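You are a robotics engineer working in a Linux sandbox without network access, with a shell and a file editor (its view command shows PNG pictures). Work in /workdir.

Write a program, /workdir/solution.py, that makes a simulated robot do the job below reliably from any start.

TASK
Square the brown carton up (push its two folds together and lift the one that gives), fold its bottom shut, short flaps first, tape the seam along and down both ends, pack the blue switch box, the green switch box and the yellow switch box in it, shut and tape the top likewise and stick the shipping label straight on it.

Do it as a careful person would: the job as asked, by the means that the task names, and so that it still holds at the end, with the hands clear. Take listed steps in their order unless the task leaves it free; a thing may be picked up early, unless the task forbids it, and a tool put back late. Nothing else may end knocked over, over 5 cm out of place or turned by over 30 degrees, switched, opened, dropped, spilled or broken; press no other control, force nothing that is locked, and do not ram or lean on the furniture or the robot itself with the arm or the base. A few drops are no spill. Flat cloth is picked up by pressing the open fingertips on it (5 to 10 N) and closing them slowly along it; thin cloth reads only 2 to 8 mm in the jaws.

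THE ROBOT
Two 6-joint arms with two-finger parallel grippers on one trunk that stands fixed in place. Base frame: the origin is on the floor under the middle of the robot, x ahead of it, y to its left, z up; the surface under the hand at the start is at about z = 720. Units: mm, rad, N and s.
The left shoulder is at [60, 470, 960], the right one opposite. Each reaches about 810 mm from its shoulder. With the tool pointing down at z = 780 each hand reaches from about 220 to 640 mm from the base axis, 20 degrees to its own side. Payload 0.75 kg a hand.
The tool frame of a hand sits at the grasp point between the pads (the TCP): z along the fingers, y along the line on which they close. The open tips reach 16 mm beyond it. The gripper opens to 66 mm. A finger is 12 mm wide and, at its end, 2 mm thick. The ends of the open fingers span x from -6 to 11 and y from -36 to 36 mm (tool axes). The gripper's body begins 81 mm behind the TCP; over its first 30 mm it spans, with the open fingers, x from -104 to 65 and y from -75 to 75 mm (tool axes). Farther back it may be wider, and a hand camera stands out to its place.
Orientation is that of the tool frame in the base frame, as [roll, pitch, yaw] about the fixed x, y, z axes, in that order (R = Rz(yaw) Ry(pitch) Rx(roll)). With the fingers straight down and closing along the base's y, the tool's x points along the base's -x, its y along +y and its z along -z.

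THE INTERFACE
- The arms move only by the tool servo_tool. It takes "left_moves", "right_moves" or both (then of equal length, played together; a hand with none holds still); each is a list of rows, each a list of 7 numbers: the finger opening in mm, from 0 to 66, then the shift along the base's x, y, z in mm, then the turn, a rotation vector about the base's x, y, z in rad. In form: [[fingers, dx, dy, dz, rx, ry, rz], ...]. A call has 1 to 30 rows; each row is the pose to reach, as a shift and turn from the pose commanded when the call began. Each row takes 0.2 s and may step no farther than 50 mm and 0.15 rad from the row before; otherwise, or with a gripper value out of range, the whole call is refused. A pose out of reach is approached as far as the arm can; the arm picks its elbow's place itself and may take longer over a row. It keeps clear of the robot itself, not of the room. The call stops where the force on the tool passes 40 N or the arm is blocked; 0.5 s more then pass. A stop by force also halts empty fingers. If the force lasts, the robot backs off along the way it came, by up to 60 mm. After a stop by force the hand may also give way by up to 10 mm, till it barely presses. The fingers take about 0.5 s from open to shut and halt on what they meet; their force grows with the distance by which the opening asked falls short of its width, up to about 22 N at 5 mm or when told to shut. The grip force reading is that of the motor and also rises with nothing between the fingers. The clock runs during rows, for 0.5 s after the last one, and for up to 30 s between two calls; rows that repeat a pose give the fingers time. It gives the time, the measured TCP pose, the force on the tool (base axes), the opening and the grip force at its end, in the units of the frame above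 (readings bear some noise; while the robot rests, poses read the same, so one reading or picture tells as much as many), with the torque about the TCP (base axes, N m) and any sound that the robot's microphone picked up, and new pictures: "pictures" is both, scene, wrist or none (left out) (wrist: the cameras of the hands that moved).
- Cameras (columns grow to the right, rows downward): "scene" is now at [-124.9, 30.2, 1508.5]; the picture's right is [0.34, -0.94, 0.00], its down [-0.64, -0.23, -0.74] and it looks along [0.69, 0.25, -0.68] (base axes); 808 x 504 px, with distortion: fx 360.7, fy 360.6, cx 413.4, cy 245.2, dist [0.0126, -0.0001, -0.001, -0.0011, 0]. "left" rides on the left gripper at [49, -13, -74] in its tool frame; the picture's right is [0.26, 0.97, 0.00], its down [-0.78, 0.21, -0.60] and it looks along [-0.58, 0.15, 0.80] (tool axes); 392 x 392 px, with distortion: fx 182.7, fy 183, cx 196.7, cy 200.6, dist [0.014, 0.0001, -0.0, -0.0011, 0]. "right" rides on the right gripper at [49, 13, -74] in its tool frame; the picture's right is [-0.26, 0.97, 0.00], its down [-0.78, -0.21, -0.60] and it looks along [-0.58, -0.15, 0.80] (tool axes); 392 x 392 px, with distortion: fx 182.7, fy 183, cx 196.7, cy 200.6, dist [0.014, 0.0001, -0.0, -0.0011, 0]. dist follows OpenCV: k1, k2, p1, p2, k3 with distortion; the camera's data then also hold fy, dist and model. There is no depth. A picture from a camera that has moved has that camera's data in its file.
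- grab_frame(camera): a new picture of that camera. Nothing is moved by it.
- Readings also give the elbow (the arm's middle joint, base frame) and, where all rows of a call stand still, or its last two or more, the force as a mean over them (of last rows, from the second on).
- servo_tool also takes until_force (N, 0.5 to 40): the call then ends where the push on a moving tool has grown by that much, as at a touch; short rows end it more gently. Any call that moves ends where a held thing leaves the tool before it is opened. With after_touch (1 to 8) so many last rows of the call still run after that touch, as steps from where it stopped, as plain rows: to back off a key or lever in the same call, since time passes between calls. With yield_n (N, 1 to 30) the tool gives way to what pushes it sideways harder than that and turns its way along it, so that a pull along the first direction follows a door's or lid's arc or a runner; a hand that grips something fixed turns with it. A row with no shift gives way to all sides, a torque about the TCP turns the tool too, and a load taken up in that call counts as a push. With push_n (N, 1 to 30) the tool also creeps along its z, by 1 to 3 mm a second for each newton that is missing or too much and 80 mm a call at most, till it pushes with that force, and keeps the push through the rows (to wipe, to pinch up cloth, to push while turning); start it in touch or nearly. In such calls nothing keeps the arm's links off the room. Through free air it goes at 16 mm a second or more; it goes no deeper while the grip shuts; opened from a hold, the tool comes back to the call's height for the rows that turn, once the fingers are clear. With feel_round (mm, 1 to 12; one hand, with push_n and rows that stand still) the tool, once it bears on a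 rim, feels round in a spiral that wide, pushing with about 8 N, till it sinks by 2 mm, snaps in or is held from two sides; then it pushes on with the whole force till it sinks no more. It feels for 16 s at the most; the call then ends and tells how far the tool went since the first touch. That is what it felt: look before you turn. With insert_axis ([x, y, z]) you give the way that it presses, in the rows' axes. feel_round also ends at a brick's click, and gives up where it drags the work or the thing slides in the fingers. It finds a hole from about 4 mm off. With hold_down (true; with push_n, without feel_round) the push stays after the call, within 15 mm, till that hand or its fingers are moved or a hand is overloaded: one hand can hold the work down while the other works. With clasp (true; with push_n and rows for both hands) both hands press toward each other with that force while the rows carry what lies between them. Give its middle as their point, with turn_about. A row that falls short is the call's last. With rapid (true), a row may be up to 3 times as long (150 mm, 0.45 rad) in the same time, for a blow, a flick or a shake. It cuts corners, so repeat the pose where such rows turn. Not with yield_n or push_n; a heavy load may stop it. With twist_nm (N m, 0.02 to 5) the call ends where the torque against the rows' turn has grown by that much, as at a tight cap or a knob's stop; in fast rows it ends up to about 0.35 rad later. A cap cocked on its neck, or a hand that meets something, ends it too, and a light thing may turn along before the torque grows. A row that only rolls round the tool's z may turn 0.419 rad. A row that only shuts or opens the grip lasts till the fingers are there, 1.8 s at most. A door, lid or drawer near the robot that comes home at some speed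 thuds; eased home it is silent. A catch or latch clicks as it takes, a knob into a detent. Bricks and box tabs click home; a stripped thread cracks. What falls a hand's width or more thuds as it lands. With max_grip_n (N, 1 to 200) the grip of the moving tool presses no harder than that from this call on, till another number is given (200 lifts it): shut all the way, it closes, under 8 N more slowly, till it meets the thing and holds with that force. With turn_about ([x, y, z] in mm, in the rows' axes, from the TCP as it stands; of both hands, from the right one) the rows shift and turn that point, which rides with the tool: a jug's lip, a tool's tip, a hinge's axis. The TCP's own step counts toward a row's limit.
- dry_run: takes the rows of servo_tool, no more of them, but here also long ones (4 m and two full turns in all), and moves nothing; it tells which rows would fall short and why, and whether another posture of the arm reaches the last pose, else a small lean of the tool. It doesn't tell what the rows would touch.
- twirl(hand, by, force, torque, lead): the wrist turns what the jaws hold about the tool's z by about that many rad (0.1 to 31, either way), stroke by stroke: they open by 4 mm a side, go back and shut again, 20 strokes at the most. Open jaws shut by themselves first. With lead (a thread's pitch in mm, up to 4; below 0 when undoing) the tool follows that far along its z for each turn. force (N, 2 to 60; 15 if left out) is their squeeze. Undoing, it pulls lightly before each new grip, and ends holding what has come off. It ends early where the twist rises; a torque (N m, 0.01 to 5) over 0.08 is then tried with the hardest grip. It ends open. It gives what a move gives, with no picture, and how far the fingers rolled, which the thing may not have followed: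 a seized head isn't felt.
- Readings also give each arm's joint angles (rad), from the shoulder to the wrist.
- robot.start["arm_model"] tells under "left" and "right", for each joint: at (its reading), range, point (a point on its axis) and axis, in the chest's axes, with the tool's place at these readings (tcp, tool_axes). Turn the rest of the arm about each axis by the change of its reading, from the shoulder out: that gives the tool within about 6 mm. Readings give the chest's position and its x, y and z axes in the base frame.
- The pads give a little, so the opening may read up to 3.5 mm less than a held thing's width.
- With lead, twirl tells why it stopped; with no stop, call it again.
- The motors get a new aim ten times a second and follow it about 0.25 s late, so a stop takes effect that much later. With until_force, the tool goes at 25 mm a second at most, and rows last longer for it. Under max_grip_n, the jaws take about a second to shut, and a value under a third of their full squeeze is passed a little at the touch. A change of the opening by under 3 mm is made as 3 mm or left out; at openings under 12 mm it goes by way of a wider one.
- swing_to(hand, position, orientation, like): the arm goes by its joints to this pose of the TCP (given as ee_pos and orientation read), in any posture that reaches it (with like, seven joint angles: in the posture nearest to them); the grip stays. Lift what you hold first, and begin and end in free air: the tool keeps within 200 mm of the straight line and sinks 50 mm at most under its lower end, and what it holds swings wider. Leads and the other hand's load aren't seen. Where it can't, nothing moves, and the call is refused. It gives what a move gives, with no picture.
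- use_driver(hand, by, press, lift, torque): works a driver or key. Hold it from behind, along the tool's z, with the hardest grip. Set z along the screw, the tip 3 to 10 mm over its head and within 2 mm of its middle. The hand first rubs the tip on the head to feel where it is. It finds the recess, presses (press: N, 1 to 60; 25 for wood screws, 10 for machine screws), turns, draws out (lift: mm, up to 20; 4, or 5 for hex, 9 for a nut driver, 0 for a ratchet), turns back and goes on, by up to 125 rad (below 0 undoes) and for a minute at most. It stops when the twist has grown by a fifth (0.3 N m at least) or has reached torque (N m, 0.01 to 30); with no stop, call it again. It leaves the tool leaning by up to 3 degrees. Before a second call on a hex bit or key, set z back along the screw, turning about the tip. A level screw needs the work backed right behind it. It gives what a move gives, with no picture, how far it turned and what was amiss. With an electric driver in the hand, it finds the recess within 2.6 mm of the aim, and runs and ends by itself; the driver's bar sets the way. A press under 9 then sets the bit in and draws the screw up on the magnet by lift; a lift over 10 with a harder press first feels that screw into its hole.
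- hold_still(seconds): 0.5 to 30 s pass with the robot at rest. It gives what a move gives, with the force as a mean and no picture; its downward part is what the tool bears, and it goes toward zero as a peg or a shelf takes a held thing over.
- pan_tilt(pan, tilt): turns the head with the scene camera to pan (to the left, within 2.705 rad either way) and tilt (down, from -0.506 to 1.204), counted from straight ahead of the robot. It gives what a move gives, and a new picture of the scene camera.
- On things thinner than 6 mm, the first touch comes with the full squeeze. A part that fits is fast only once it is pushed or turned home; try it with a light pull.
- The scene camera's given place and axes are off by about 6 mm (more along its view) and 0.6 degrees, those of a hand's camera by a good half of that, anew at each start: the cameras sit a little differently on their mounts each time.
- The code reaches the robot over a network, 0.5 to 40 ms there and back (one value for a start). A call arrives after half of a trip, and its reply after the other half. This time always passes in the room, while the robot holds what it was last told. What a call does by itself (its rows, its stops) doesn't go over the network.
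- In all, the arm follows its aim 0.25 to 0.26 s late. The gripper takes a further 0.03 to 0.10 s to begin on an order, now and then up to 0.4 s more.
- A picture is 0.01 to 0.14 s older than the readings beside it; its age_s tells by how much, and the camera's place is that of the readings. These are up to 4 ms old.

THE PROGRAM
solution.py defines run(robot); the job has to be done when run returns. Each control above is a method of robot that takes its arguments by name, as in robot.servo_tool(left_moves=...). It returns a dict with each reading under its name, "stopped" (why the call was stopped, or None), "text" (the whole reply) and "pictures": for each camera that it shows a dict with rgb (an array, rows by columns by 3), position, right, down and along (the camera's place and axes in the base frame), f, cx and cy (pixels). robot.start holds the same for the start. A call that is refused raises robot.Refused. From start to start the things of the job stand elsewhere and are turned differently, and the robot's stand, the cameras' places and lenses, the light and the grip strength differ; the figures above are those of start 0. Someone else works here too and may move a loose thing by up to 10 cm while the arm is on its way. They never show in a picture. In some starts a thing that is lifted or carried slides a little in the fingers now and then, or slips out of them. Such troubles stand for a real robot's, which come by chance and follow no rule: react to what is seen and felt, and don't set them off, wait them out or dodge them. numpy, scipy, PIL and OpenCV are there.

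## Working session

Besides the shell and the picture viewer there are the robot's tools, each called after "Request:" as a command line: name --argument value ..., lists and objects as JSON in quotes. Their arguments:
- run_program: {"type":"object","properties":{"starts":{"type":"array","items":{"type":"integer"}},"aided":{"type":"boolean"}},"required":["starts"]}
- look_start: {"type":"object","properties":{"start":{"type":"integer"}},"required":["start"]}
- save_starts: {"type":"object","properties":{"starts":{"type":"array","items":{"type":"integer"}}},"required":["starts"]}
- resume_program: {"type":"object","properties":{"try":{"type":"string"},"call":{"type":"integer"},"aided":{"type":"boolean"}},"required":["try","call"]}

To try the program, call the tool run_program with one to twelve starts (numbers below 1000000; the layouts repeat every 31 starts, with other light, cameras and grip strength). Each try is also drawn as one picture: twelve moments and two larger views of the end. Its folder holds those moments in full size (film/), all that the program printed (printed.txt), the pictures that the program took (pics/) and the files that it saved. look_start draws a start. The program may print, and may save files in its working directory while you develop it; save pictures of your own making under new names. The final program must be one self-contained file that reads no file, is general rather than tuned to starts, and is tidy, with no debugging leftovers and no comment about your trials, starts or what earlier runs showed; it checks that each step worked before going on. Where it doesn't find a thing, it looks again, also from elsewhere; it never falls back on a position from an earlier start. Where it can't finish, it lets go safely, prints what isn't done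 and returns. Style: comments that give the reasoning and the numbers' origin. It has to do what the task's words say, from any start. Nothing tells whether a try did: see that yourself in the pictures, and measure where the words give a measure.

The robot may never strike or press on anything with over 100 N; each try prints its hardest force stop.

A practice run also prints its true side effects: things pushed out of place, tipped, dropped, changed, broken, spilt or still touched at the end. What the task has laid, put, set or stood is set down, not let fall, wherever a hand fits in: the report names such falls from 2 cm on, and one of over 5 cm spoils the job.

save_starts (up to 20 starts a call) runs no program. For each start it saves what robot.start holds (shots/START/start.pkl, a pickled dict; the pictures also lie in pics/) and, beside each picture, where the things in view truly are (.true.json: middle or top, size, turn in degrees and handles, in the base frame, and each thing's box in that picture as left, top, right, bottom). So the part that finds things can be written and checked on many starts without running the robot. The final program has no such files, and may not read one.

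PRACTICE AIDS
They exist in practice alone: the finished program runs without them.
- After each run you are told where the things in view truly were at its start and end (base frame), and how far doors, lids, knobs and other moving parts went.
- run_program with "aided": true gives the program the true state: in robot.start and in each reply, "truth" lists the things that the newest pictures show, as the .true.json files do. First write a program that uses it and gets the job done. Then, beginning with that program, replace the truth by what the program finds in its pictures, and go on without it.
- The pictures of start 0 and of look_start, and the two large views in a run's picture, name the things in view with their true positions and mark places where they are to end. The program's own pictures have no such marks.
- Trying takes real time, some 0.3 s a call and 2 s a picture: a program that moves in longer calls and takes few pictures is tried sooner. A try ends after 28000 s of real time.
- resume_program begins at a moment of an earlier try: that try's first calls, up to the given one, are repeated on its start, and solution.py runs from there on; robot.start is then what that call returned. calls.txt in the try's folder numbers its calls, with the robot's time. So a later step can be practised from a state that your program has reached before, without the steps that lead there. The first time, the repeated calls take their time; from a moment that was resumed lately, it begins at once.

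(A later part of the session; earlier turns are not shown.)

```bash
cd /workdir && sed -n 1,59p src/a_geom.py && cat src/c_vision.py src/d_things.py
```

```text
import contextlib
import heapq
import itertools

import cv2
import numpy as np
from scipy.optimize import least_squares
from scipy.spatial.transform import Rotation

cv2.setNumThreads(1)

# ----------------------------------------------------------------------------------------------
# Geometry.  Millimetres, radians and newtons in the base frame; a pose is (point, rotation).
# ----------------------------------------------------------------------------------------------
X, Y, Z = np.eye(3)
DEG = np.pi / 180
BENCH = 720.0                      # height of the bench top


def vec(*values):
    return np.array(values, float)


def norm(v):
    return float(np.linalg.norm(v))


def unit(v):
    return np.asarray(v, float) / norm(v)


def wrap(angle, period=2 * np.pi):
    return (angle + period / 2) % period - period / 2


def rot_x(a):
    c, s = np.cos(a), np.sin(a)
    return np.array([[1, 0, 0], [0, c, -s], [0, s, c]])


def rot_y(a):
    c, s = np.cos(a), np.sin(a)
    return np.array([[c, 0, s], [0, 1, 0], [-s, 0, c]])


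def rot_z(a):
    c, s = np.cos(a), np.sin(a)
    return np.array([[c, -s, 0], [s, c, 0], [0, 0, 1]])


def from_rotvec(v):
    return cv2.Rodrigues(np.asarray(v, float))[0]


def to_rotvec(R):
    return Rotation.from_matrix(R).as_rotvec()


def from_rpy(rpy):
# ----------------------------------------------------------------------------------------------
# Seeing.  Things are sets of blocks of known size; their outlines are fitted to colour edges.
# ----------------------------------------------------------------------------------------------
# Colour as (log R/G, log G/B), which shading hardly changes, and its spread over lights and cameras.
HUES = {"carton": ((0.22, 0.37), 0.13), "blue": ((-0.62, -0.68), 0.38), "green": ((-0.95, 0.62), 0.42),
        "yellow": ((0.22, 1.3), 0.5), "red": ((1.0, 0.12), 0.38), "roll": ((0.42, 0.72), 0.2)}


class Camera:
    """A picture and where it was taken from."""

    def __init__(self, picture, rig, name):
        self.name, self.rgb, self.maps = name, picture["rgb"], {}
        self.focal, self.centre = vec(picture["f"], picture["fy"]), vec(picture["cx"], picture["cy"])
        self.lens = np.array(picture["dist"], float)
        u, _, v = np.linalg.svd(np.column_stack([picture["right"], picture["down"], picture["along"]]))
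        self.given = (np.array(picture["position"], float), u @ v)
        if name == "scene":
            self.place(rig.head)
        else:
            arm = getattr(rig, name)
            self.joints = arm.read()
            self.in_tool = compose(invert(forward(name, self.joints)), self.given)
            self.place(arm.mount, arm.offset)

    def place(self, error, offset=None):
        """Put the camera where these errors of its mount and of the arm's joints have it."""
        p, R = self.given if offset is None else self.in_tool
        self.p, self.R = p + error[:3], from_rotvec(error[3:]) @ R
        if offset is not None:
            self.p, self.R = compose(forward(self.name, self.joints + offset), (self.p, self.R))
        return self

    def _distort(self, xy):
        x, y, (k1, k2, p1, p2, k3) = xy[..., 0], xy[..., 1], self.lens
        r2 = np.minimum(x * x + y * y, 9)
        gain = 1 + r2 * (k1 + r2 * (k2 + r2 * k3))
        return np.stack([x * gain + 2 * p1 * x * y + p2 * (r2 + 2 * x * x),
                         y * gain + 2 * p2 * x * y + p1 * (r2 + 2 * y * y)], -1)

    def project(self, points):
        local = (np.asarray(points, float) - self.p) @ self.R
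        return self._distort(local[..., :2] / np.maximum(local[..., 2:], 1e-3)) * self.focal + self.centre

    def rays(self, pixels):
        wanted = (np.asarray(pixels, float) - self.centre) / self.focal
        xy = wanted
        for _ in range(4):
            xy = xy + wanted - self._distort(xy)
        return np.concatenate([xy, np.ones_like(xy[..., :1])], -1) @ self.R.T

    def shows(self, pixels, rim=3):
        size = vec(*self.rgb.shape[1::-1])
        return ((pixels >= rim) & (pixels <= size - 1 - rim)).all(-1)

    def map(self, name):
        """Brightness ("light"), or how like a named colour each pixel is, from 0 to 1."""
        if name not in self.maps:
            if name == "light":
                result = self.rgb.max(2)
            elif name == "white":          # measured against the brightest patches in view
                light = cv2.GaussianBlur(self.rgb.min(2).astype(np.float32), (0, 0), 0.6)
                result = np.clip(light / np.percentile(light, 90), 0, 1.2)
            elif name == "votes":          # for brown or against; black, the robot in the way, has none
                result = (2 * np.clip(1.3 * self.map("carton"), 0, 1) - 1) * (self.map("light") > 80)
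            elif name == "pink":           # red, even where its gloss mirrors a lamp
                result = np.clip(self.map("hue") @ np.float32((4, -3)), 0, 1)
            elif name == "hue":
                logs = np.log(cv2.GaussianBlur(self.rgb.astype(np.float32), (0, 0), 0.6) + 8)
                result = logs[..., :2] - logs[..., 1:]
            else:
                hue, spread = HUES[name]
                away = self.map("hue") - np.float32(hue)
                if name == "yellow":           # only too little blue sets it apart from brown
                    away = np.dstack([2.5 * away[..., 0], np.minimum(away[..., 1], 0)])
                result = np.clip(1.2 - np.linalg.norm(away, axis=-1) / (2 * spread), 0, 1)
            self.maps[name] = result.astype(np.float32)
        return self.maps[name]

    def sample(self, name, pixels):
        pixels = np.clip(pixels, -10, 2000).astype(np.float32)
        flat = pixels.ndim == 2
        values = cv2.remap(self.map(name), pixels[None] if flat else pixels, None, cv2.INTER_LINEAR)
        return values[0] if flat else values

    def at(self, name, points):
        return self.sample(name, self.project(points))


class Shape:
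    """Blocks of one colour: centres, and axes as columns that are half a side long."""

    def __init__(self, colour, centres, axes):
        self.colour, self.centres, self.axes = colour, np.array(centres, float), np.array(axes, float)

    def posed(self, pose):
        return Shape(self.colour, pose[0] + self.centres @ pose[1].T, pose[1] @ self.axes)

    def points(self, block, local):
        return self.centres[block] + np.einsum("nij,nj->ni", self.axes[block], local)

    def depth(self, origin, rays):
        """How far along each ray the shape is met; infinite where it is missed."""
        back = np.linalg.inv(self.axes)
        start = np.einsum("nij,nj->ni", back, origin - self.centres)
        way = np.einsum("nij,mj->mni", back, rays)
        way = np.where(np.abs(way) < 1e-12, 1e-12, way)
        a, b = (-1 - start) / way, (1 - start) / way
        enter, leave = np.minimum(a, b).max(-1), np.maximum(a, b).min(-1)
        return np.where((enter < leave) & (enter > 0), enter, np.inf).min(1)

    def distance(self, points):
        """From each point to the nearest block; below 0 inside it."""
        half = np.linalg.norm(self.axes, axis=1)
        local = np.einsum("nij,...ni->...nj", self.axes / half[:, None], points[..., None, :] - self.centres)
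        beyond = np.abs(local) - half
        return (np.linalg.norm(np.maximum(beyond, 0), axis=-1) + np.minimum(beyond.max(-1), 0)).min(-1)

    def outline(self, camera, spacing=8.0):
        """Points of the outline in the picture: their block, place in it, pixel and outward normal."""
        blocks, places, tangents = [], [], []
        eyes = np.linalg.solve(self.axes, (camera.p - self.centres)[..., None])[..., 0]
        for n, eye in enumerate(eyes):
            for k, i, j in ((0, 1, 2), (1, 2, 0), (2, 0, 1)):
                half = norm(self.axes[n][:, k])
                count = int(2 * half / spacing)
                for si, sj in ((1, 1), (1, -1), (-1, 1), (-1, -1)):
                    if count and (si * eye[i] > 1) != (sj * eye[j] > 1):
                        local = np.empty((count, 3))
                        local[:, k], local[:, i], local[:, j] = (np.arange(count) + 0.5) / count * 2 - 1, si, sj
                        blocks += [n] * count
                        places.append(local)
                        tangents.append(np.tile(self.axes[n][:, k] / half, (count, 1)))
        blocks, places = np.array(blocks), np.vstack(places)
        points = self.points(blocks, places)
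        pixels = camera.project(points)
        normals = (camera.project(points + np.vstack(tangents)) - pixels)[:, ::-1] * (1, -1)
        inward = camera.project(points + 0.01 * (self.centres[blocks] - points)) - pixels
        normals *= (-np.sign((inward * normals).sum(1)) / (np.linalg.norm(normals, axis=1) + 1e-9))[:, None]
        keep = ((points - camera.p) @ camera.R[:, 2] > 20) & camera.shows(pixels)
        for out in (0.15, 2.5):            # an edge with more of the shape just beyond it shows no contrast
            keep[keep] = np.isinf(self.depth(camera.p, camera.rays(pixels[keep] + out * normals[keep])))
        return blocks[keep], places[keep], pixels[keep], normals[keep]


def block(colour, size, centre=(0, 0, 0)):
    return Shape(colour, [centre], [np.diag(size) / 2])


def joined(*shapes):
    return Shape("all", np.vstack([s.centres for s in shapes]), np.vstack([s.axes for s in shapes]))


def find_edges(camera, colour, pixels, normals, reach):
    """Along each normal, where the colour ends.  Ends against black are the arms in the way."""
    steps = np.arange(-reach - 3, reach + 3.01, 0.5)
    line = pixels[:, None] + normals[:, None] * steps[None, :, None]
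    light, shown = camera.sample("light", line), camera.shows(line, 0)
    kernel = np.float32([[0.4, 0.6, 0.8, 1, 1, 1, 0, -1, -1, -1, -0.8, -0.6, -0.4]]) / 4.8
    drop = cv2.filter2D(camera.sample(colour, line), -1, kernel)[:, 6:-6]
    drop = drop * shown[:, 12:] * shown[:, :-12]
    if colour not in ("red", "pink"):          # the red parts of the gun are rimmed with black
        drop = drop * (light[:, 12:] > np.maximum(0.5 * light[:, :-12], 45))
    steps = steps[6:-6]
    best = np.argmax(drop * (1 - 0.4 * (steps / reach) ** 2), 1)
    inner, row = np.clip(best, 1, len(steps) - 2), np.arange(len(best))
    a, b, c = drop[row, inner - 1], drop[row, inner], drop[row, inner + 1]
    fine = np.clip(0.5 * (a - c) / np.minimum(a - 2 * b + c, -1e-6), -1, 1)
    return steps[inner] + 0.5 * fine, (b > 0.25) & (best == inner) & (a > 0) & (c > 0)


class Fit:
    """Adjusts numbers till the outlines of scene(numbers), a list of (camera, shape), lie on the
    pictures' edges.  `spread` is how far each number may well be from `prior`."""

    def __init__(self, scene, start, spread, reaches=(16, 10, 6, 4, 3), prior=None, spacing=8.0):
        x, spread = np.array(start, float), np.array(spread, float)
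        prior = x.copy() if prior is None else np.array(prior, float)
        for reach in reaches:
            matches, self.expected = [], 0
            for camera, shape in scene(x):
                blocks, places, pixels, normals = shape.outline(camera, spacing)
                if len(pixels):
                    self.expected += len(pixels)
                    away, found = find_edges(camera, shape.colour, pixels, normals, reach)
                    pixels = pixels + normals * away[:, None]
                    blocks, places, pixels, normals = blocks[found], places[found], pixels[found], normals[found]
                matches.append((blocks, places, pixels, normals))

            def misses(numbers):
                return np.concatenate([((camera.project(shape.points(b, local)) - pixels) * normals).sum(1)
                                       for (camera, shape), (b, local, pixels, normals) in zip(scene(numbers), matches)])

            miss = misses(x)
            slope = np.stack([(misses(x + step * 1e-3) - miss) * 1e3 for step in np.diag(spread)], 1)
            scale, change = max(reach / 5, 0.6), np.zeros(len(x))
            for round_ in range(8):        # false matches fade out by their weights
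                weight = (1 + ((miss + slope @ change) / (scale * (3 if round_ < 2 else 1.5))) ** 2) ** -2 / (2 * scale) ** 2
                normal = slope.T @ (slope * weight[:, None]) + np.eye(len(x))
                change = -np.linalg.solve(normal, slope.T @ (weight * miss) + (x - prior) / spread)
            x = x + change * spread
        self.x, self.matches = x, matches
        self.doubt = np.sqrt(np.diag(np.linalg.inv(normal))) * spread
        self.misses = miss + slope @ change
        self.hits = int((np.abs(self.misses) < 1.2).sum())
        self.share = self.hits / max(self.expected, 1)
        scene(x)
# ----------------------------------------------------------------------------------------------
# The things of the job, with the sizes measured on them.  A place is (x, y, heading).
# ----------------------------------------------------------------------------------------------
LENGTH, WIDTH, FLAP, CARD = 220.0, 160.0, 80.0, 3.5    # the carton's inside, its flaps, its card
LONG_CREASE, SHORT_CREASE = 51.0, 47.0     # from half height; the long flaps close over the short
FOLDED, SQUARE = 2 * DEG, 90 * DEG         # the angle at a fold; a shut flap has turned by SQUARE too
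FRONT, LEFT, BACK, RIGHT = range(4)
BOX = vec(115, 52, 46)
BOXES = ("blue", "green", "yellow")        # in the task's order
LABEL, FEEDER_TOP = vec(114, 76, 0.3), BENCH + 75


def on_bench(place, height=0.0):
    """The pose of a place at this height over the bench."""
    return vec(place[0], place[1], BENCH + height), rot_z(place[2])


class Carton:
    """The carton as last seen.  Its frame lies in its middle: x toward the right (short) wall, y
    toward the back (long) wall, z toward the flaps to be shut next.  It is "lying" on its front
    wall, "inverted" on its open top flaps, or "upright" on its shut bottom.  Flap angles count
    inward from in line with the wall: the upper four, then the lower four."""

    def __init__(self, stance, place, corner=SQUARE, upper=(0, 0, 0, 0)):
        self.stance, self.place, self.corner = stance, np.array(place, float), corner
        self.flaps = np.r_[upper, [SQUARE * (stance == "upright")] * 4].astype(float)

    def changed(self, **values):
        other = Carton(self.stance, self.place)
        other.__dict__.update(self.__dict__, **values)
        return other

    def with_upper(self, *angles):
        return self.changed(flaps=np.r_[angles, self.flaps[4:]])

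    def sprung(self):
        """Let go, folded flaps spring back by about half, unless a long one keeps the short ones down."""
        front, left, back, right = self.flaps[:4]
        front, short = (30 * DEG if 55 * DEG < front < 80 * DEG else front), (SQUARE if front > 20 * DEG else 62 * DEG)
        return self.with_upper(*np.minimum((front, left, back, right), (51 * DEG, short) * 2))

    def shut(self):
        return self.with_upper(*[SQUARE] * 4)

    @property
    def foot(self):
        """From its middle down to what it stands on, or will stand on."""
        return LONG_CREASE + (CARD / 2 if self.flaps[4] > SQUARE / 2 else FLAP)

    @property
    def pose(self):
        if self.stance == "lying":
            p, R = on_bench(self.place, CARD + WIDTH / 2 * np.sin(self.corner))
            return p, R @ rot_x(SQUARE)
        return on_bench(self.place, self.foot)

    def walls(self):
        """For each wall: its middle, direction, inward normal, half length and crease height."""
        slant, normal = level(self.corner), level(self.corner - SQUARE)
        return [(middle - inward * CARD / 2, along, inward, half, crease) for middle, along, inward, half, crease in (
            (-WIDTH / 2 * slant, X, Y, LENGTH / 2, LONG_CREASE), (-LENGTH / 2 * X, slant, normal, WIDTH / 2, SHORT_CREASE),
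            (WIDTH / 2 * slant, X, -Y, LENGTH / 2, LONG_CREASE), (LENGTH / 2 * X, slant, -normal, WIDTH / 2, SHORT_CREASE))]

    def shape(self, pose=None):
        """The four walls, then the eight flaps, which 6 mm slots keep apart."""
        walls = self.walls()
        centres = [middle for middle, *_ in walls]
        axes = [np.column_stack([along * half, Z * crease, inward * CARD / 2]) for _, along, inward, half, crease in walls]
        for n, angle in enumerate(self.flaps):
            (middle, along, inward, half, crease), end = walls[n % 4], Z * (1 if n < 4 else -1)
            out, face = end * np.cos(angle) + inward * np.sin(angle), inward * np.cos(angle) - end * np.sin(angle)
            centres.append(middle + end * crease + out * FLAP / 2)
            axes.append(np.column_stack([along * (half - 3), out * FLAP / 2, face * CARD / 2]))
        return Shape("carton", centres, axes).posed(pose or self.pose)

    def at(self, x, y, height):
        """A point of the standing carton; the height counts from the upper long creases."""
        p, R = self.pose
        return p + R @ vec(x, y, LONG_CREASE + height)

    def on_flap(self, wall, degrees, radius, along=0.0, off=0.0):
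        """A point so far off the outer face of an upper flap at this angle, and that face's normal."""
        (p, R), (middle, direction, inward, _, crease) = self.pose, self.walls()[wall]
        out = Z * np.cos(degrees * DEG) + inward * np.sin(degrees * DEG)
        face = Z * np.sin(degrees * DEG) - inward * np.cos(degrees * DEG)
        return p + R @ (middle + direction * along + Z * crease + out * radius + face * (CARD / 2 + off)), R @ face


def box_shape(colour, place, lift=0.0):
    """A box as far as its colour reaches in the pictures."""
    return block(colour, BOX - (3, 1.4, 0.3)).posed(on_bench(place, BOX[2] / 2 + lift))


def drum(colour, radius, height, centre, sides=16):
    """An upright cylinder, as blocks that make up a polygon."""
    half = np.diag([radius * 0.99, radius * np.tan(np.pi / sides), height / 2])
    return Shape(colour, [centre] * (sides // 2), [rot_z(2 * np.pi * k / sides) @ half for k in range(sides // 2)])


# Tape gun frame: origin on the roll's axis, in the plane of the side that it lies on; x from the
# handle toward the roller, z along the roll's axis.
GUN = (block("red", (126, 19, 26), (-124, -26.3, 30)), drum("red", 36.2, 0.5, (0, 0, 55)), drum("roll", 53, 49, (0, 0, 28.5)))
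GUN_BULK = joined(block("gun", (130, 24, 44), (-122, -27, 24)), drum("gun", 53, 58, (0, 0, 29), 8), block("gun", (90, 52, 58), (75, -48, 29)))
ROLLER, ROLLER_RADIUS, GUN_HEIGHT = vec(106, -59, 28), 12.0, 58.0

# The label's frame: its middle, x toward the feeder's back.  The feeder stands 26 mm behind it.
LABEL_SHAPE = block("white", LABEL, (0, 0, FEEDER_TOP - BENCH))
FEEDER_BULK = joined(block("feeder", (122, 122, 75), (26, 0, 37.5)), LABEL_SHAPE)

# The robot's own table, and the nearest that the wall, the next workplace's things and the
# backward-leaning instruction board stand.
FURNITURE = joined(block("room", (800, 1600, 400), (-195, 0, 635)), block("room", (200, 3000, 1200), (1000, 0, 1000)),
                   block("room", (500, 400, 45), (730, -1120, BENCH + 22)),
                   block("room", (100, 760, 340), (50, 0, 170)).posed((vec(660, -170, BENCH), rot_y(30 * DEG))))
BENCH_TOP = block("room", (1800, 3000, 200), (500, 0, BENCH - 100))
```

```bash
cd /workdir && cat src/e_find.py src/f_travel.py src/g_survey.py
```

```text
# ----------------------------------------------------------------------------------------------
# Finding things anywhere on the bench: templates are slid over a view from straight above.
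# ----------------------------------------------------------------------------------------------
AREA = ((120.0, 820.0), (-860.0, 560.0))       # x and y of all the bench that a hand can reach


def from_above(camera, name, height, cell):
    xs, ys = (np.arange(*span, cell) for span in AREA)
    return camera.at(name, np.stack([*np.meshgrid(xs, ys, indexing="ij"), np.full((len(xs), len(ys)), height)], -1))


def search(layers, template, radius, cell, angles):
    """Best (x, y, heading) and score.  template(u, v) gives a weight for each layer."""
    half = int(radius / cell)
    dx, dy = np.meshgrid(*[np.arange(-half, half + 1) * cell] * 2, indexing="ij")
    best = (-np.inf, None)
    for angle in angles:
        c, s = np.cos(angle), np.sin(angle)
        total = sum(cv2.filter2D(layer, -1, weights.astype(np.float32), borderType=cv2.BORDER_CONSTANT)
                    for layer, weights in zip(layers, template(c * dx + s * dy, c * dy - s * dx)))
        i, j = np.unravel_index(np.argmax(total), total.shape)
        if total[i, j] > best[0]:
            best = (float(total[i, j]), vec(AREA[0][0] + i * cell, AREA[1][0] + j * cell, angle))
    return best[1], best[0]


def rectangle(u, v, length, width):
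    return ((np.abs(u) < length / 2) & (np.abs(v) < width / 2)).astype(float)


def mean_of(mask):
    return mask / max(mask.sum(), 1)


def flat_shape(place):
    return Carton("lying", place, FOLDED).shape()


def find_flat_carton(camera):
    """The place of the folded carton, or None."""
    cell, length, width = 5.0, LENGTH + WIDTH, 2 * (LONG_CREASE + FLAP)

    def template(u, v):
        inside = rectangle(u, v, length, width)
        return [(2 * inside - rectangle(u, v, length + 40, width + 40)) / inside.sum()]

    middle, score = search([from_above(camera, "votes", BENCH + 10, cell)], template, 265, cell, np.arange(0, 180, 3) * DEG)
    if score < 0.5:
        return None
    fits = []
    for angle in (middle[2], middle[2] - np.pi):
        place = Fit(lambda x: [(camera, flat_shape(x))], vec(*middle[:2], angle), (10, 10, 0.05), (8, 5, 3)).x
        # The dark slots between the flaps lie 30 mm off the middle, and tell one end from the other.
        p, R = on_bench(place, 12)
        ys = np.r_[-125:-55:4, 55:125:4]
        light = camera.at("light", p + np.array([[(x, y, 0) for y in ys] for x in np.arange(-46.0, -13)]) @ R.T).mean(1)
        fits.append((light.min() / np.median(light), place))
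    return min(fits, key=lambda f: f[0])[1]


def find_box(camera, colour, lift=0.0):
    """The place of a switch box so high over the bench, or None: a coloured top with a pale label."""
    cell, top = 3.0, BENCH + lift + BOX[2]
    coloured = from_above(camera, colour, top, cell)
    light = from_above(camera, "light", top, cell)
    pale = (np.linalg.norm(from_above(camera, "hue", top, cell) - 0.05, axis=-1) < 0.3) & (light > 90)

    def template(u, v):
        face, label = rectangle(u, v, BOX[0], BOX[1]), rectangle(u, v, 80, 40)
        ends = face * (np.abs(u) > 42)
        round_ = rectangle(u, v, BOX[0] + 40, BOX[1] + 40) - rectangle(u, v, BOX[0] + 8, BOX[1] + 8)
        return [mean_of(ends) + 0.4 * mean_of(face - label - ends > 0) - 0.6 * mean_of(label) - 0.8 * mean_of(round_),
                0.3 * mean_of(label) - 0.3 * mean_of(ends)]

    place, score = search([coloured, pale.astype(np.float32)], template, 95, cell, np.arange(0, 180, 6) * DEG)
    if score < 0.45:
        return None
    place = Fit(lambda x: [(camera, box_shape(colour, x, lift))], place, (6, 6, 0.08), (4, 3, 3), spacing=5).x
    # On the bench, one coloured end and the pale bench beside it would pass for a box.
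    p, R = on_bench(place, top - BENCH)
    ends = camera.at(colour, p + np.array([[(s * u, v, 0) for u in (46, 50, 54) for v in range(-20, 21, 5)] for s in (1, -1)]) @ R.T)
    return place if lift or ends.mean(1).min() > 0.2 else None


def find_gun(camera):
    """The place of the tape gun on the bench, or None: a red core, and a red handle lower down."""
    cell = 4.0

    def template(u, v):
        radius, handle = np.hypot(u, v), rectangle(u + 125, v + 27, 110, 20)
        return [0.5 * mean_of(radius < 34) - 0.3 * mean_of((radius > 44) & (radius < 60)),
                0.5 * mean_of(handle) - 0.3 * mean_of(rectangle(u + 125, v + 27, 110, 70) - handle)]

    place, score = search([from_above(camera, "red", BENCH + height, cell) for height in (53, 34)],
                          template, 200, cell, np.arange(0, 360, 6) * DEG)
    say('   gun?',place/(1,1,DEG),round(score,2))
    if score < 0.45:
        return None
    return Fit(lambda x: [(camera, part.posed(on_bench(x))) for part in GUN], place, (6, 6, 0.06), (5, 4, 3), spacing=5).x


def find_label(camera):
    """The place of the label on its black feeder, or None.  The feeder hands it toward the robot."""
    cell = 3.0
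    light, white = (from_above(camera, name, FEEDER_TOP, cell) for name in ("light", "white"))
    black = np.clip(3 - 4.5 * light / np.median(light), 0, 1)

    def template(u, v):
        label = rectangle(u, v, *LABEL[:2])
        feeder = rectangle(u - 15, v, 140, 114) * (1 - rectangle(u, v, *LABEL[:2] + 8))
        return [0.5 * mean_of(label), mean_of(feeder) - 0.7 * mean_of(label)]

    place, score = search([white, black], template, 110, cell, np.arange(-80, 81, 5) * DEG)
    if score < 0.8:
        return None
    return Fit(lambda x: [(camera, LABEL_SHAPE.posed(on_bench(x)))], place, (5, 5, 0.06), (3, 3, 2), spacing=4).x


def find_thing(camera, name):
    if name in BOXES:
        return find_box(camera, name)
    return {"gun": find_gun, "fallen gun": find_fallen_gun, "label": find_label}[name](camera)


def filled(camera, shape):
    """The share of the outline that has the shape's colour just inside, where the black robot does not hide it."""
    _, _, pixels, normals = shape.outline(camera, 4)
    inside = pixels[:, None] - normals[:, None] * vec(2, 4, 6)[:, None]
    inside = inside[(camera.sample("light", inside) > 55).all(1)] if len(pixels) else ()
    return float((camera.sample(shape.colour, inside) > 0.35).any(1).mean()) if len(inside) > 8 else 0.0


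def bulk_of(name, place):
    return box_shape(name, place) if name in BOXES else (GUN_BULK if name == "gun" else FEEDER_BULK).posed(on_bench(place))


# ----------------------------------------------------------------------------------------------
# Finding the opened carton again near where it should be.
# ----------------------------------------------------------------------------------------------
# How far the upper flaps may be off.  The front one shows only against the carton itself, so it is left out.
UPPER_FLAPS = np.r_[0, [0.1] * 3, [0] * 4]


def agreement(camera, shape, shifts=np.zeros((1, 3))):
    """For each shift of the shape, from -1 to 1: is it brown inside its outline, and not outside?"""
    blocks, places, pixels, normals = shape.outline(camera, 12)
    if len(pixels) < 10:
        return np.full(len(shifts), -1.0)
    edge = camera.project(shape.points(blocks, places) + shifts[:, None])
    return sum(camera.sample("votes", edge - way * normals) - camera.sample("votes", edge + way * normals)
               for way in (3, 9)).mean(1) / 4


def refit(cameras, carton, corner=0.0, flaps=0.0, place=(10, 10, 0.08), reaches=(9, 6, 4, 3)):
    """The carton fitted to pictures, and the fit; the arguments tell how far its numbers may be off."""
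    def state(x):
        return carton.changed(place=x[:3], corner=x[3], flaps=x[4:])

    start = np.r_[carton.place, carton.corner, carton.flaps]
    spread = np.r_[place, corner, np.broadcast_to(flaps, 8)]
    free = np.eye(len(start))[spread > 0]

    def scene(x):
        shape = state(start + x @ free).shape()
        return [(camera, shape) for camera in cameras]

    fit = Fit(scene, np.zeros(len(free)), spread[spread > 0], reaches, spacing=6)
    return state(start + fit.x @ free), fit


def find_carton(camera, carton, corners=None, within=40.0, turn=8):
    """The carton, looked for within so many mm and degrees of where it was, or None.  `corners`
    are the corner angles to try, if that angle is unknown."""
    flaps = UPPER_FLAPS * (carton.flaps < 80 * DEG) * (carton.corner > 60 * DEG)
    steps = np.arange(-within, within + 1, 13.0)
    shifts = np.array([(x, y, 0) for x in steps for y in steps])
    guesses = []
    for corner in corners or [carton.corner]:
        for angle in np.arange(-turn, turn + 1, 8) * DEG:
            guess = carton.changed(place=carton.place + angle * Z, corner=corner)
            scores = agreement(camera, guess.shape(), shifts)
            guesses.append((scores.max(), guess.changed(place=guess.place + shifts[scores.argmax()])))
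    best = [guess for _, guess in sorted(guesses, key=lambda g: -g[0])[:4]]
    found, fit = max((refit([camera], guess, 0.2 * bool(corners), flaps) for guess in best), key=lambda f: f[1].share)
    found.share = fit.share
    return found if fit.share > 0.6 else None
# ----------------------------------------------------------------------------------------------
# Getting about without touching anything.  An arm is a set of balls.
# ----------------------------------------------------------------------------------------------
PARKED = vec(-0.35, -0.45, 1.95, 0, 1.45, 0)       # drawn back and turned out, off the head's view
MARGIN = 25.0                                      # a swinging arm is up to 15 mm off its way
# Tool x, y, z and radius, from side views of a hand: wrist, motor, mount, rail, camera.
HAND_BALLS = np.array([(0, 0, -195, 42), (0, 0, -155, 42), (-12, 0, -115, 40), (-55, 0, -128, 26), (-90, 0, -122, 36),
                       *[(0, y, -87, 27) for y in (-58, -30, 0, 30, 58)], (52, 0, -87, 22)], float)
FINGER_BALLS = np.array([(3, 0, 11, 6), (1, 5, -3, 11), (-1, 10, -22, 17), (-12, 15, -50, 20), (12, 15, -50, 20)], float)


def moved(balls, pose):
    return np.column_stack([pose[0] + balls[:, :3] @ pose[1].T, balls[:, 3]])


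def placed(balls, *places):
    return np.vstack([moved(balls, on_bench(place)) for place in places])


def hand_balls(pose, opening, held=()):
    finger = FINGER_BALLS + (0, opening / 2, 0, 0)
    return moved(np.vstack([HAND_BALLS, finger, finger * (1, -1, 1, 1), *held]), pose)


def arm_balls(arm, q, opening=None):
    p, R, points, _ = chain(arm.side, q)
    forearm = np.column_stack([np.linspace(points[2], points[3], 6)[:5], np.full(5, 45)])
    return np.vstack([hand_balls((p, R), arm.opening if opening is None else opening, arm.held), forearm])


def clearance(balls, shape):
    return float((shape.distance(balls[:, :3]) - balls[:, 3]).min())


def gap_between(a, b):
    return float((np.linalg.norm(a[:, None, :3] - b[None, :, :3], axis=-1) - a[:, None, 3] - b[None, :, 3]).min())


def hand_at(point, R, opening=None, local=TIP):
    """The pose, and opening if any, that brings this point of the tool to that point."""
    pose = (np.asarray(point, float) - R @ local, R)
    return pose if opening is None else (*pose, opening)


def raised(pose, by):
    """The pose shifted by a vector, or upward by a number."""
    return (pose[0] + (by * Z if np.isscalar(by) else by), *pose[1:])


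def route(arm, goal, obstacles):
    """Postures that lead to the goal by clear swings: the shortest way through a few that lie
    above its two ends, or that have the arm drawn up."""
    other = next(a for a in arm.rig.arms if a is not arm)
    other_balls = arm_balls(other, other.goal)

    def room(q):
        balls = arm_balls(arm, q)
        return min(clearance(balls, obstacles), gap_between(balls, other_balls))

    nodes = [arm.goal, goal]
    for end in (arm.goal, goal):
        p, R = forward(arm.side, end)
        inward = -level(heading(p - shoulder(arm.side)))
        shifts = (70 * Z, 150 * Z, 150 * Z + 100 * inward, 260 * Z + 100 * inward, 40 * Z - 80 * R[:, 2])
        nodes += [inverse(arm.side, p + shift, R, end) for shift in shifts]
        nodes += [np.r_[waist, bent, end[3:]] for waist in (end[0], 0.0) for bent in ((-0.35, 1.45), (-0.2, 0.9))]
    within = [np.clip(q, JOINT_LOW + 0.1, JOINT_HIGH - 0.1) for q in nodes[2:] + [PARKED] if q is not None]
    nodes = nodes[:2] + [q for q in within if room(q) > MARGIN]
    # An end that is itself close to something may be left or reached that closely.
    needs = [min(room(q), MARGIN) - 3 for q in nodes[:2]] + [MARGIN - 3] * (len(nodes) - 2)
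    queue, done = [(0.0, [0])], set()
    while queue:
        cost, way = heapq.heappop(queue)
        if way[-1] in done:
            continue
        if len(way) > 1:
            a, b = nodes[way[-2]], nodes[way[-1]]
            count = 2 + int(np.abs((b - a) * (2, 2, 1.5, 1, 1, 0.7)).max() / 0.08)
            if any(room(a + (b - a) * k / count) < min(MARGIN - 3, needs[way[-2]] + 3 * k - 3, needs[way[-1]] + 3 * (count - k) - 3)
                   for k in range(1, count)):
                continue
        if way[-1] == 1:
            return [nodes[n] for n in way[1:]]
        done.add(way[-1])
        for n, q in enumerate(nodes):
            if n not in done:
                heapq.heappush(queue, (cost + 0.3 + norm((q - nodes[way[-1]]) * (2, 2, 1.5, 1, 1, 0.7)), way + [n]))
    raise Failed(f"the {arm.side} arm finds no clear way")


def travel(arm, goal, obstacles):
    """Swing to these joint angles round everything in the way."""
    for _ in range(3):
        if np.abs(goal - arm.goal).max() < 1e-3:
            return
        for q in route(arm, goal, obstacles):
            # Through a straight wrist the robot may come out in the other posture; resync mends that.
            if not arm.rig.swing({arm: q}) or np.abs(arm.read() + arm.offset - q).max() > 0.3:
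                arm.rig.resync(arm)
                break
    if np.abs(goal - arm.goal).max() > 1e-3:
        raise Failed(f"the {arm.side} arm is blocked")
# ----------------------------------------------------------------------------------------------
# The survey.  The hands are up to 6 degrees and 2 cm from where they read, so each first looks at
# the carton and the boxes from all sides; the errors are those that make all pictures agree.
# ----------------------------------------------------------------------------------------------
HEAD = {"pan": -0.15, "tilt": 0.9}                 # shows all of the bench that the hands reach
# Azimuth from the shoulder's, dip, roll and distance: a set in which no two errors look alike.
VIEWS = ((-50, 50, -80, 440), (50, 70, 80, 340), (-25, 90, 80, 340), (50, 110, 80, 340),
         (25, 110, 0, 260), (-50, 110, -80, 340), (50, 70, 40, 440), (-25, 70, -80, 340))
VIEW_SPOT = {"left": vec(400, 70, BENCH), "right": vec(410, -170, BENCH)}
CAMERA_AT, CAMERA_ALONG = vec(49, 0, -74), vec(-0.58, 0, 0.81)
FINGER_ENDS = np.array([[(x, y, TIP[2]) for x in (-3, 8.5)] for y in (-OPEN / 2, OPEN / 2)])      # their corners
JOINT_SPREAD = vec(1.5, 0.7, 0.7, 2.5, 1.5, 2.5) * DEG
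HEAD_SPREAD = np.r_[[6.0] * 3, [0.5 * DEG] * 3]


def viewing(spot, R, distance):
    """The pose with this rotation whose camera looks at the spot."""
    return spot - R @ (CAMERA_AT + distance * CAMERA_ALONG), R


def find_parts(camera):
    places = {colour: find_box(camera, colour) for colour in BOXES}
    places["carton"] = find_flat_carton(camera)
    return {name: place for name, place in places.items() if place is not None}


def part_shape(name, place):
    return flat_shape(place) if name == "carton" else box_shape(name, place)


def take_views(rig, arm):
    spot, s, views = VIEW_SPOT[arm.side], SIDE[arm.side], []
    for azimuth, dip, roll, distance in VIEWS:
        R = aim(heading(spot - shoulder(arm.side)) / DEG + s * azimuth, dip, s * roll)
        rig.swing({arm: inverse(arm.side, *viewing(spot, R, distance))}, rest=1)
        views.append(rig.look(arm.side))
    rig.swing({arm: PARKED})
    return views


def find_mount(cameras):
    """What is known of a hand's errors before the things are looked at, and how surely.  Where its
    camera sits shows in the open fingers' ends, which alone are dark in all its pictures."""
    light = np.percentile([camera.map("light") for camera in cameras], 85, axis=0).astype(np.float32)
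    dark = cv2.resize(cv2.GaussianBlur(light, (0, 0), 0.5), None, fx=4, fy=4) < 0.5 * np.median(light)
    dark = (np.argwhere(cv2.morphologyEx(dark.astype(np.uint8), cv2.MORPH_OPEN, np.ones((7, 7))))[:, ::-1] + 0.5) / 4 - 0.5
    camera, given = cameras[0], np.mean([camera.in_tool[0] for camera in cameras], 0)

    def ends(shift):
        camera.p, camera.R = given + shift, camera.in_tool[1]
        return camera.project(FINGER_ENDS)

    # Each finger is measured by how far it reaches in directions from inward to forward.
    expected = ends(np.zeros(3)).mean(1)
    across = heading(expected[1] - expected[0])
    ways = [np.array([level(inward + s * turn * DEG)[:2] for turn in (0, 20, 40, 60)]).T for inward, s in ((across, -1), (across + np.pi, 1))]
    fingers = [dark[np.linalg.norm(dark - end, axis=1) < 50] for end in expected]
    shift, spread = np.zeros(3), 4.0
    if min(map(len, fingers)):
        reaches = [(finger @ way).max(0) for finger, way in zip(fingers, ways)]
        fit = least_squares(lambda x: np.ravel([(end @ way).max(0) for end, way in zip(ends(x), ways)]) - np.ravel(reaches), shift)
        say('   mount',fit.x,round(np.abs(fit.fun).max(),1))
        if np.abs(fit.fun).max() < 2:
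            shift, spread = fit.x, 0.4
    return np.r_[np.zeros(6), shift, np.zeros(3)], np.r_[JOINT_SPREAD, [spread] * 3, [0.3 * DEG] * 3]


def calibrate(rig, scene, views, places):
    """Fit the cameras' and joints' errors together with the places of the things."""
    shapes = [part_shape(*item) for item in places.items()]
    priors, spreads = zip(*(find_mount(views[side]) for side in SIDE))
    errors = [Fit(lambda x: [(camera.place(x[6:], x[:6]), shape) for camera in views[side] for shape in shapes],
                  prior, spread, (40, 28, 20, 14, 10), spacing=14).x for side, prior, spread in zip(SIDE, priors, spreads)]

    def everything(x):
        cameras = [scene.place(x[:6])] + [camera.place(x[at + 6:at + 12], x[at:at + 6])
                                          for side, at in (("left", 6), ("right", 18)) for camera in views[side]]
        shapes = [part_shape(name, place) for name, place in zip(places, x[30:].reshape(-1, 3))]
        return [(camera, shape) for camera in cameras for shape in shapes]

    seen = np.concatenate(list(places.values()))
    fit = Fit(everything, np.concatenate([np.zeros(6), *errors, seen]), np.concatenate([HEAD_SPREAD, *spreads, [30, 30, 0.1] * len(places)]),
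              (12, 8, 6, 4, 3), prior=np.concatenate([np.zeros(6), *priors, seen]))
    rig.head = fit.x[:6]
    for arm, error in zip(rig.arms, (fit.x[6:18], fit.x[18:30])):
        arm.goal = arm.goal - arm.offset + error[:6]
        arm.offset, arm.mount = error[:6], error[6:]
    return fit, dict(zip(places, fit.x[30:].reshape(-1, 3)))


def survey(rig):
    for arm in rig.arms:
        rig.resync(arm)
    rig.swing({arm: PARKED for arm in rig.arms})
    rig.call("pan_tilt", **HEAD)
    after = find_parts(rig.look())
    for _ in range(3):
        before, views = after, {arm.side: take_views(rig, arm) for arm in rig.arms}
        scene = rig.look()
        after = find_parts(scene)
        # Only what lay still all the while is of use.
        still = {name: place for name, place in after.items()
                 if name in before and norm(place[:2] - before[name][:2]) < 3}
        if "carton" in still:
            fit, places = calibrate(rig, scene, views, still)
            if fit.share > 0.4:
                say("   survey",round(fit.share,2),fit.x[6:12]/DEG,fit.x[18:24]/DEG)
                return places
    raise Failed("the hands' cameras could not be matched with the head's")
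```

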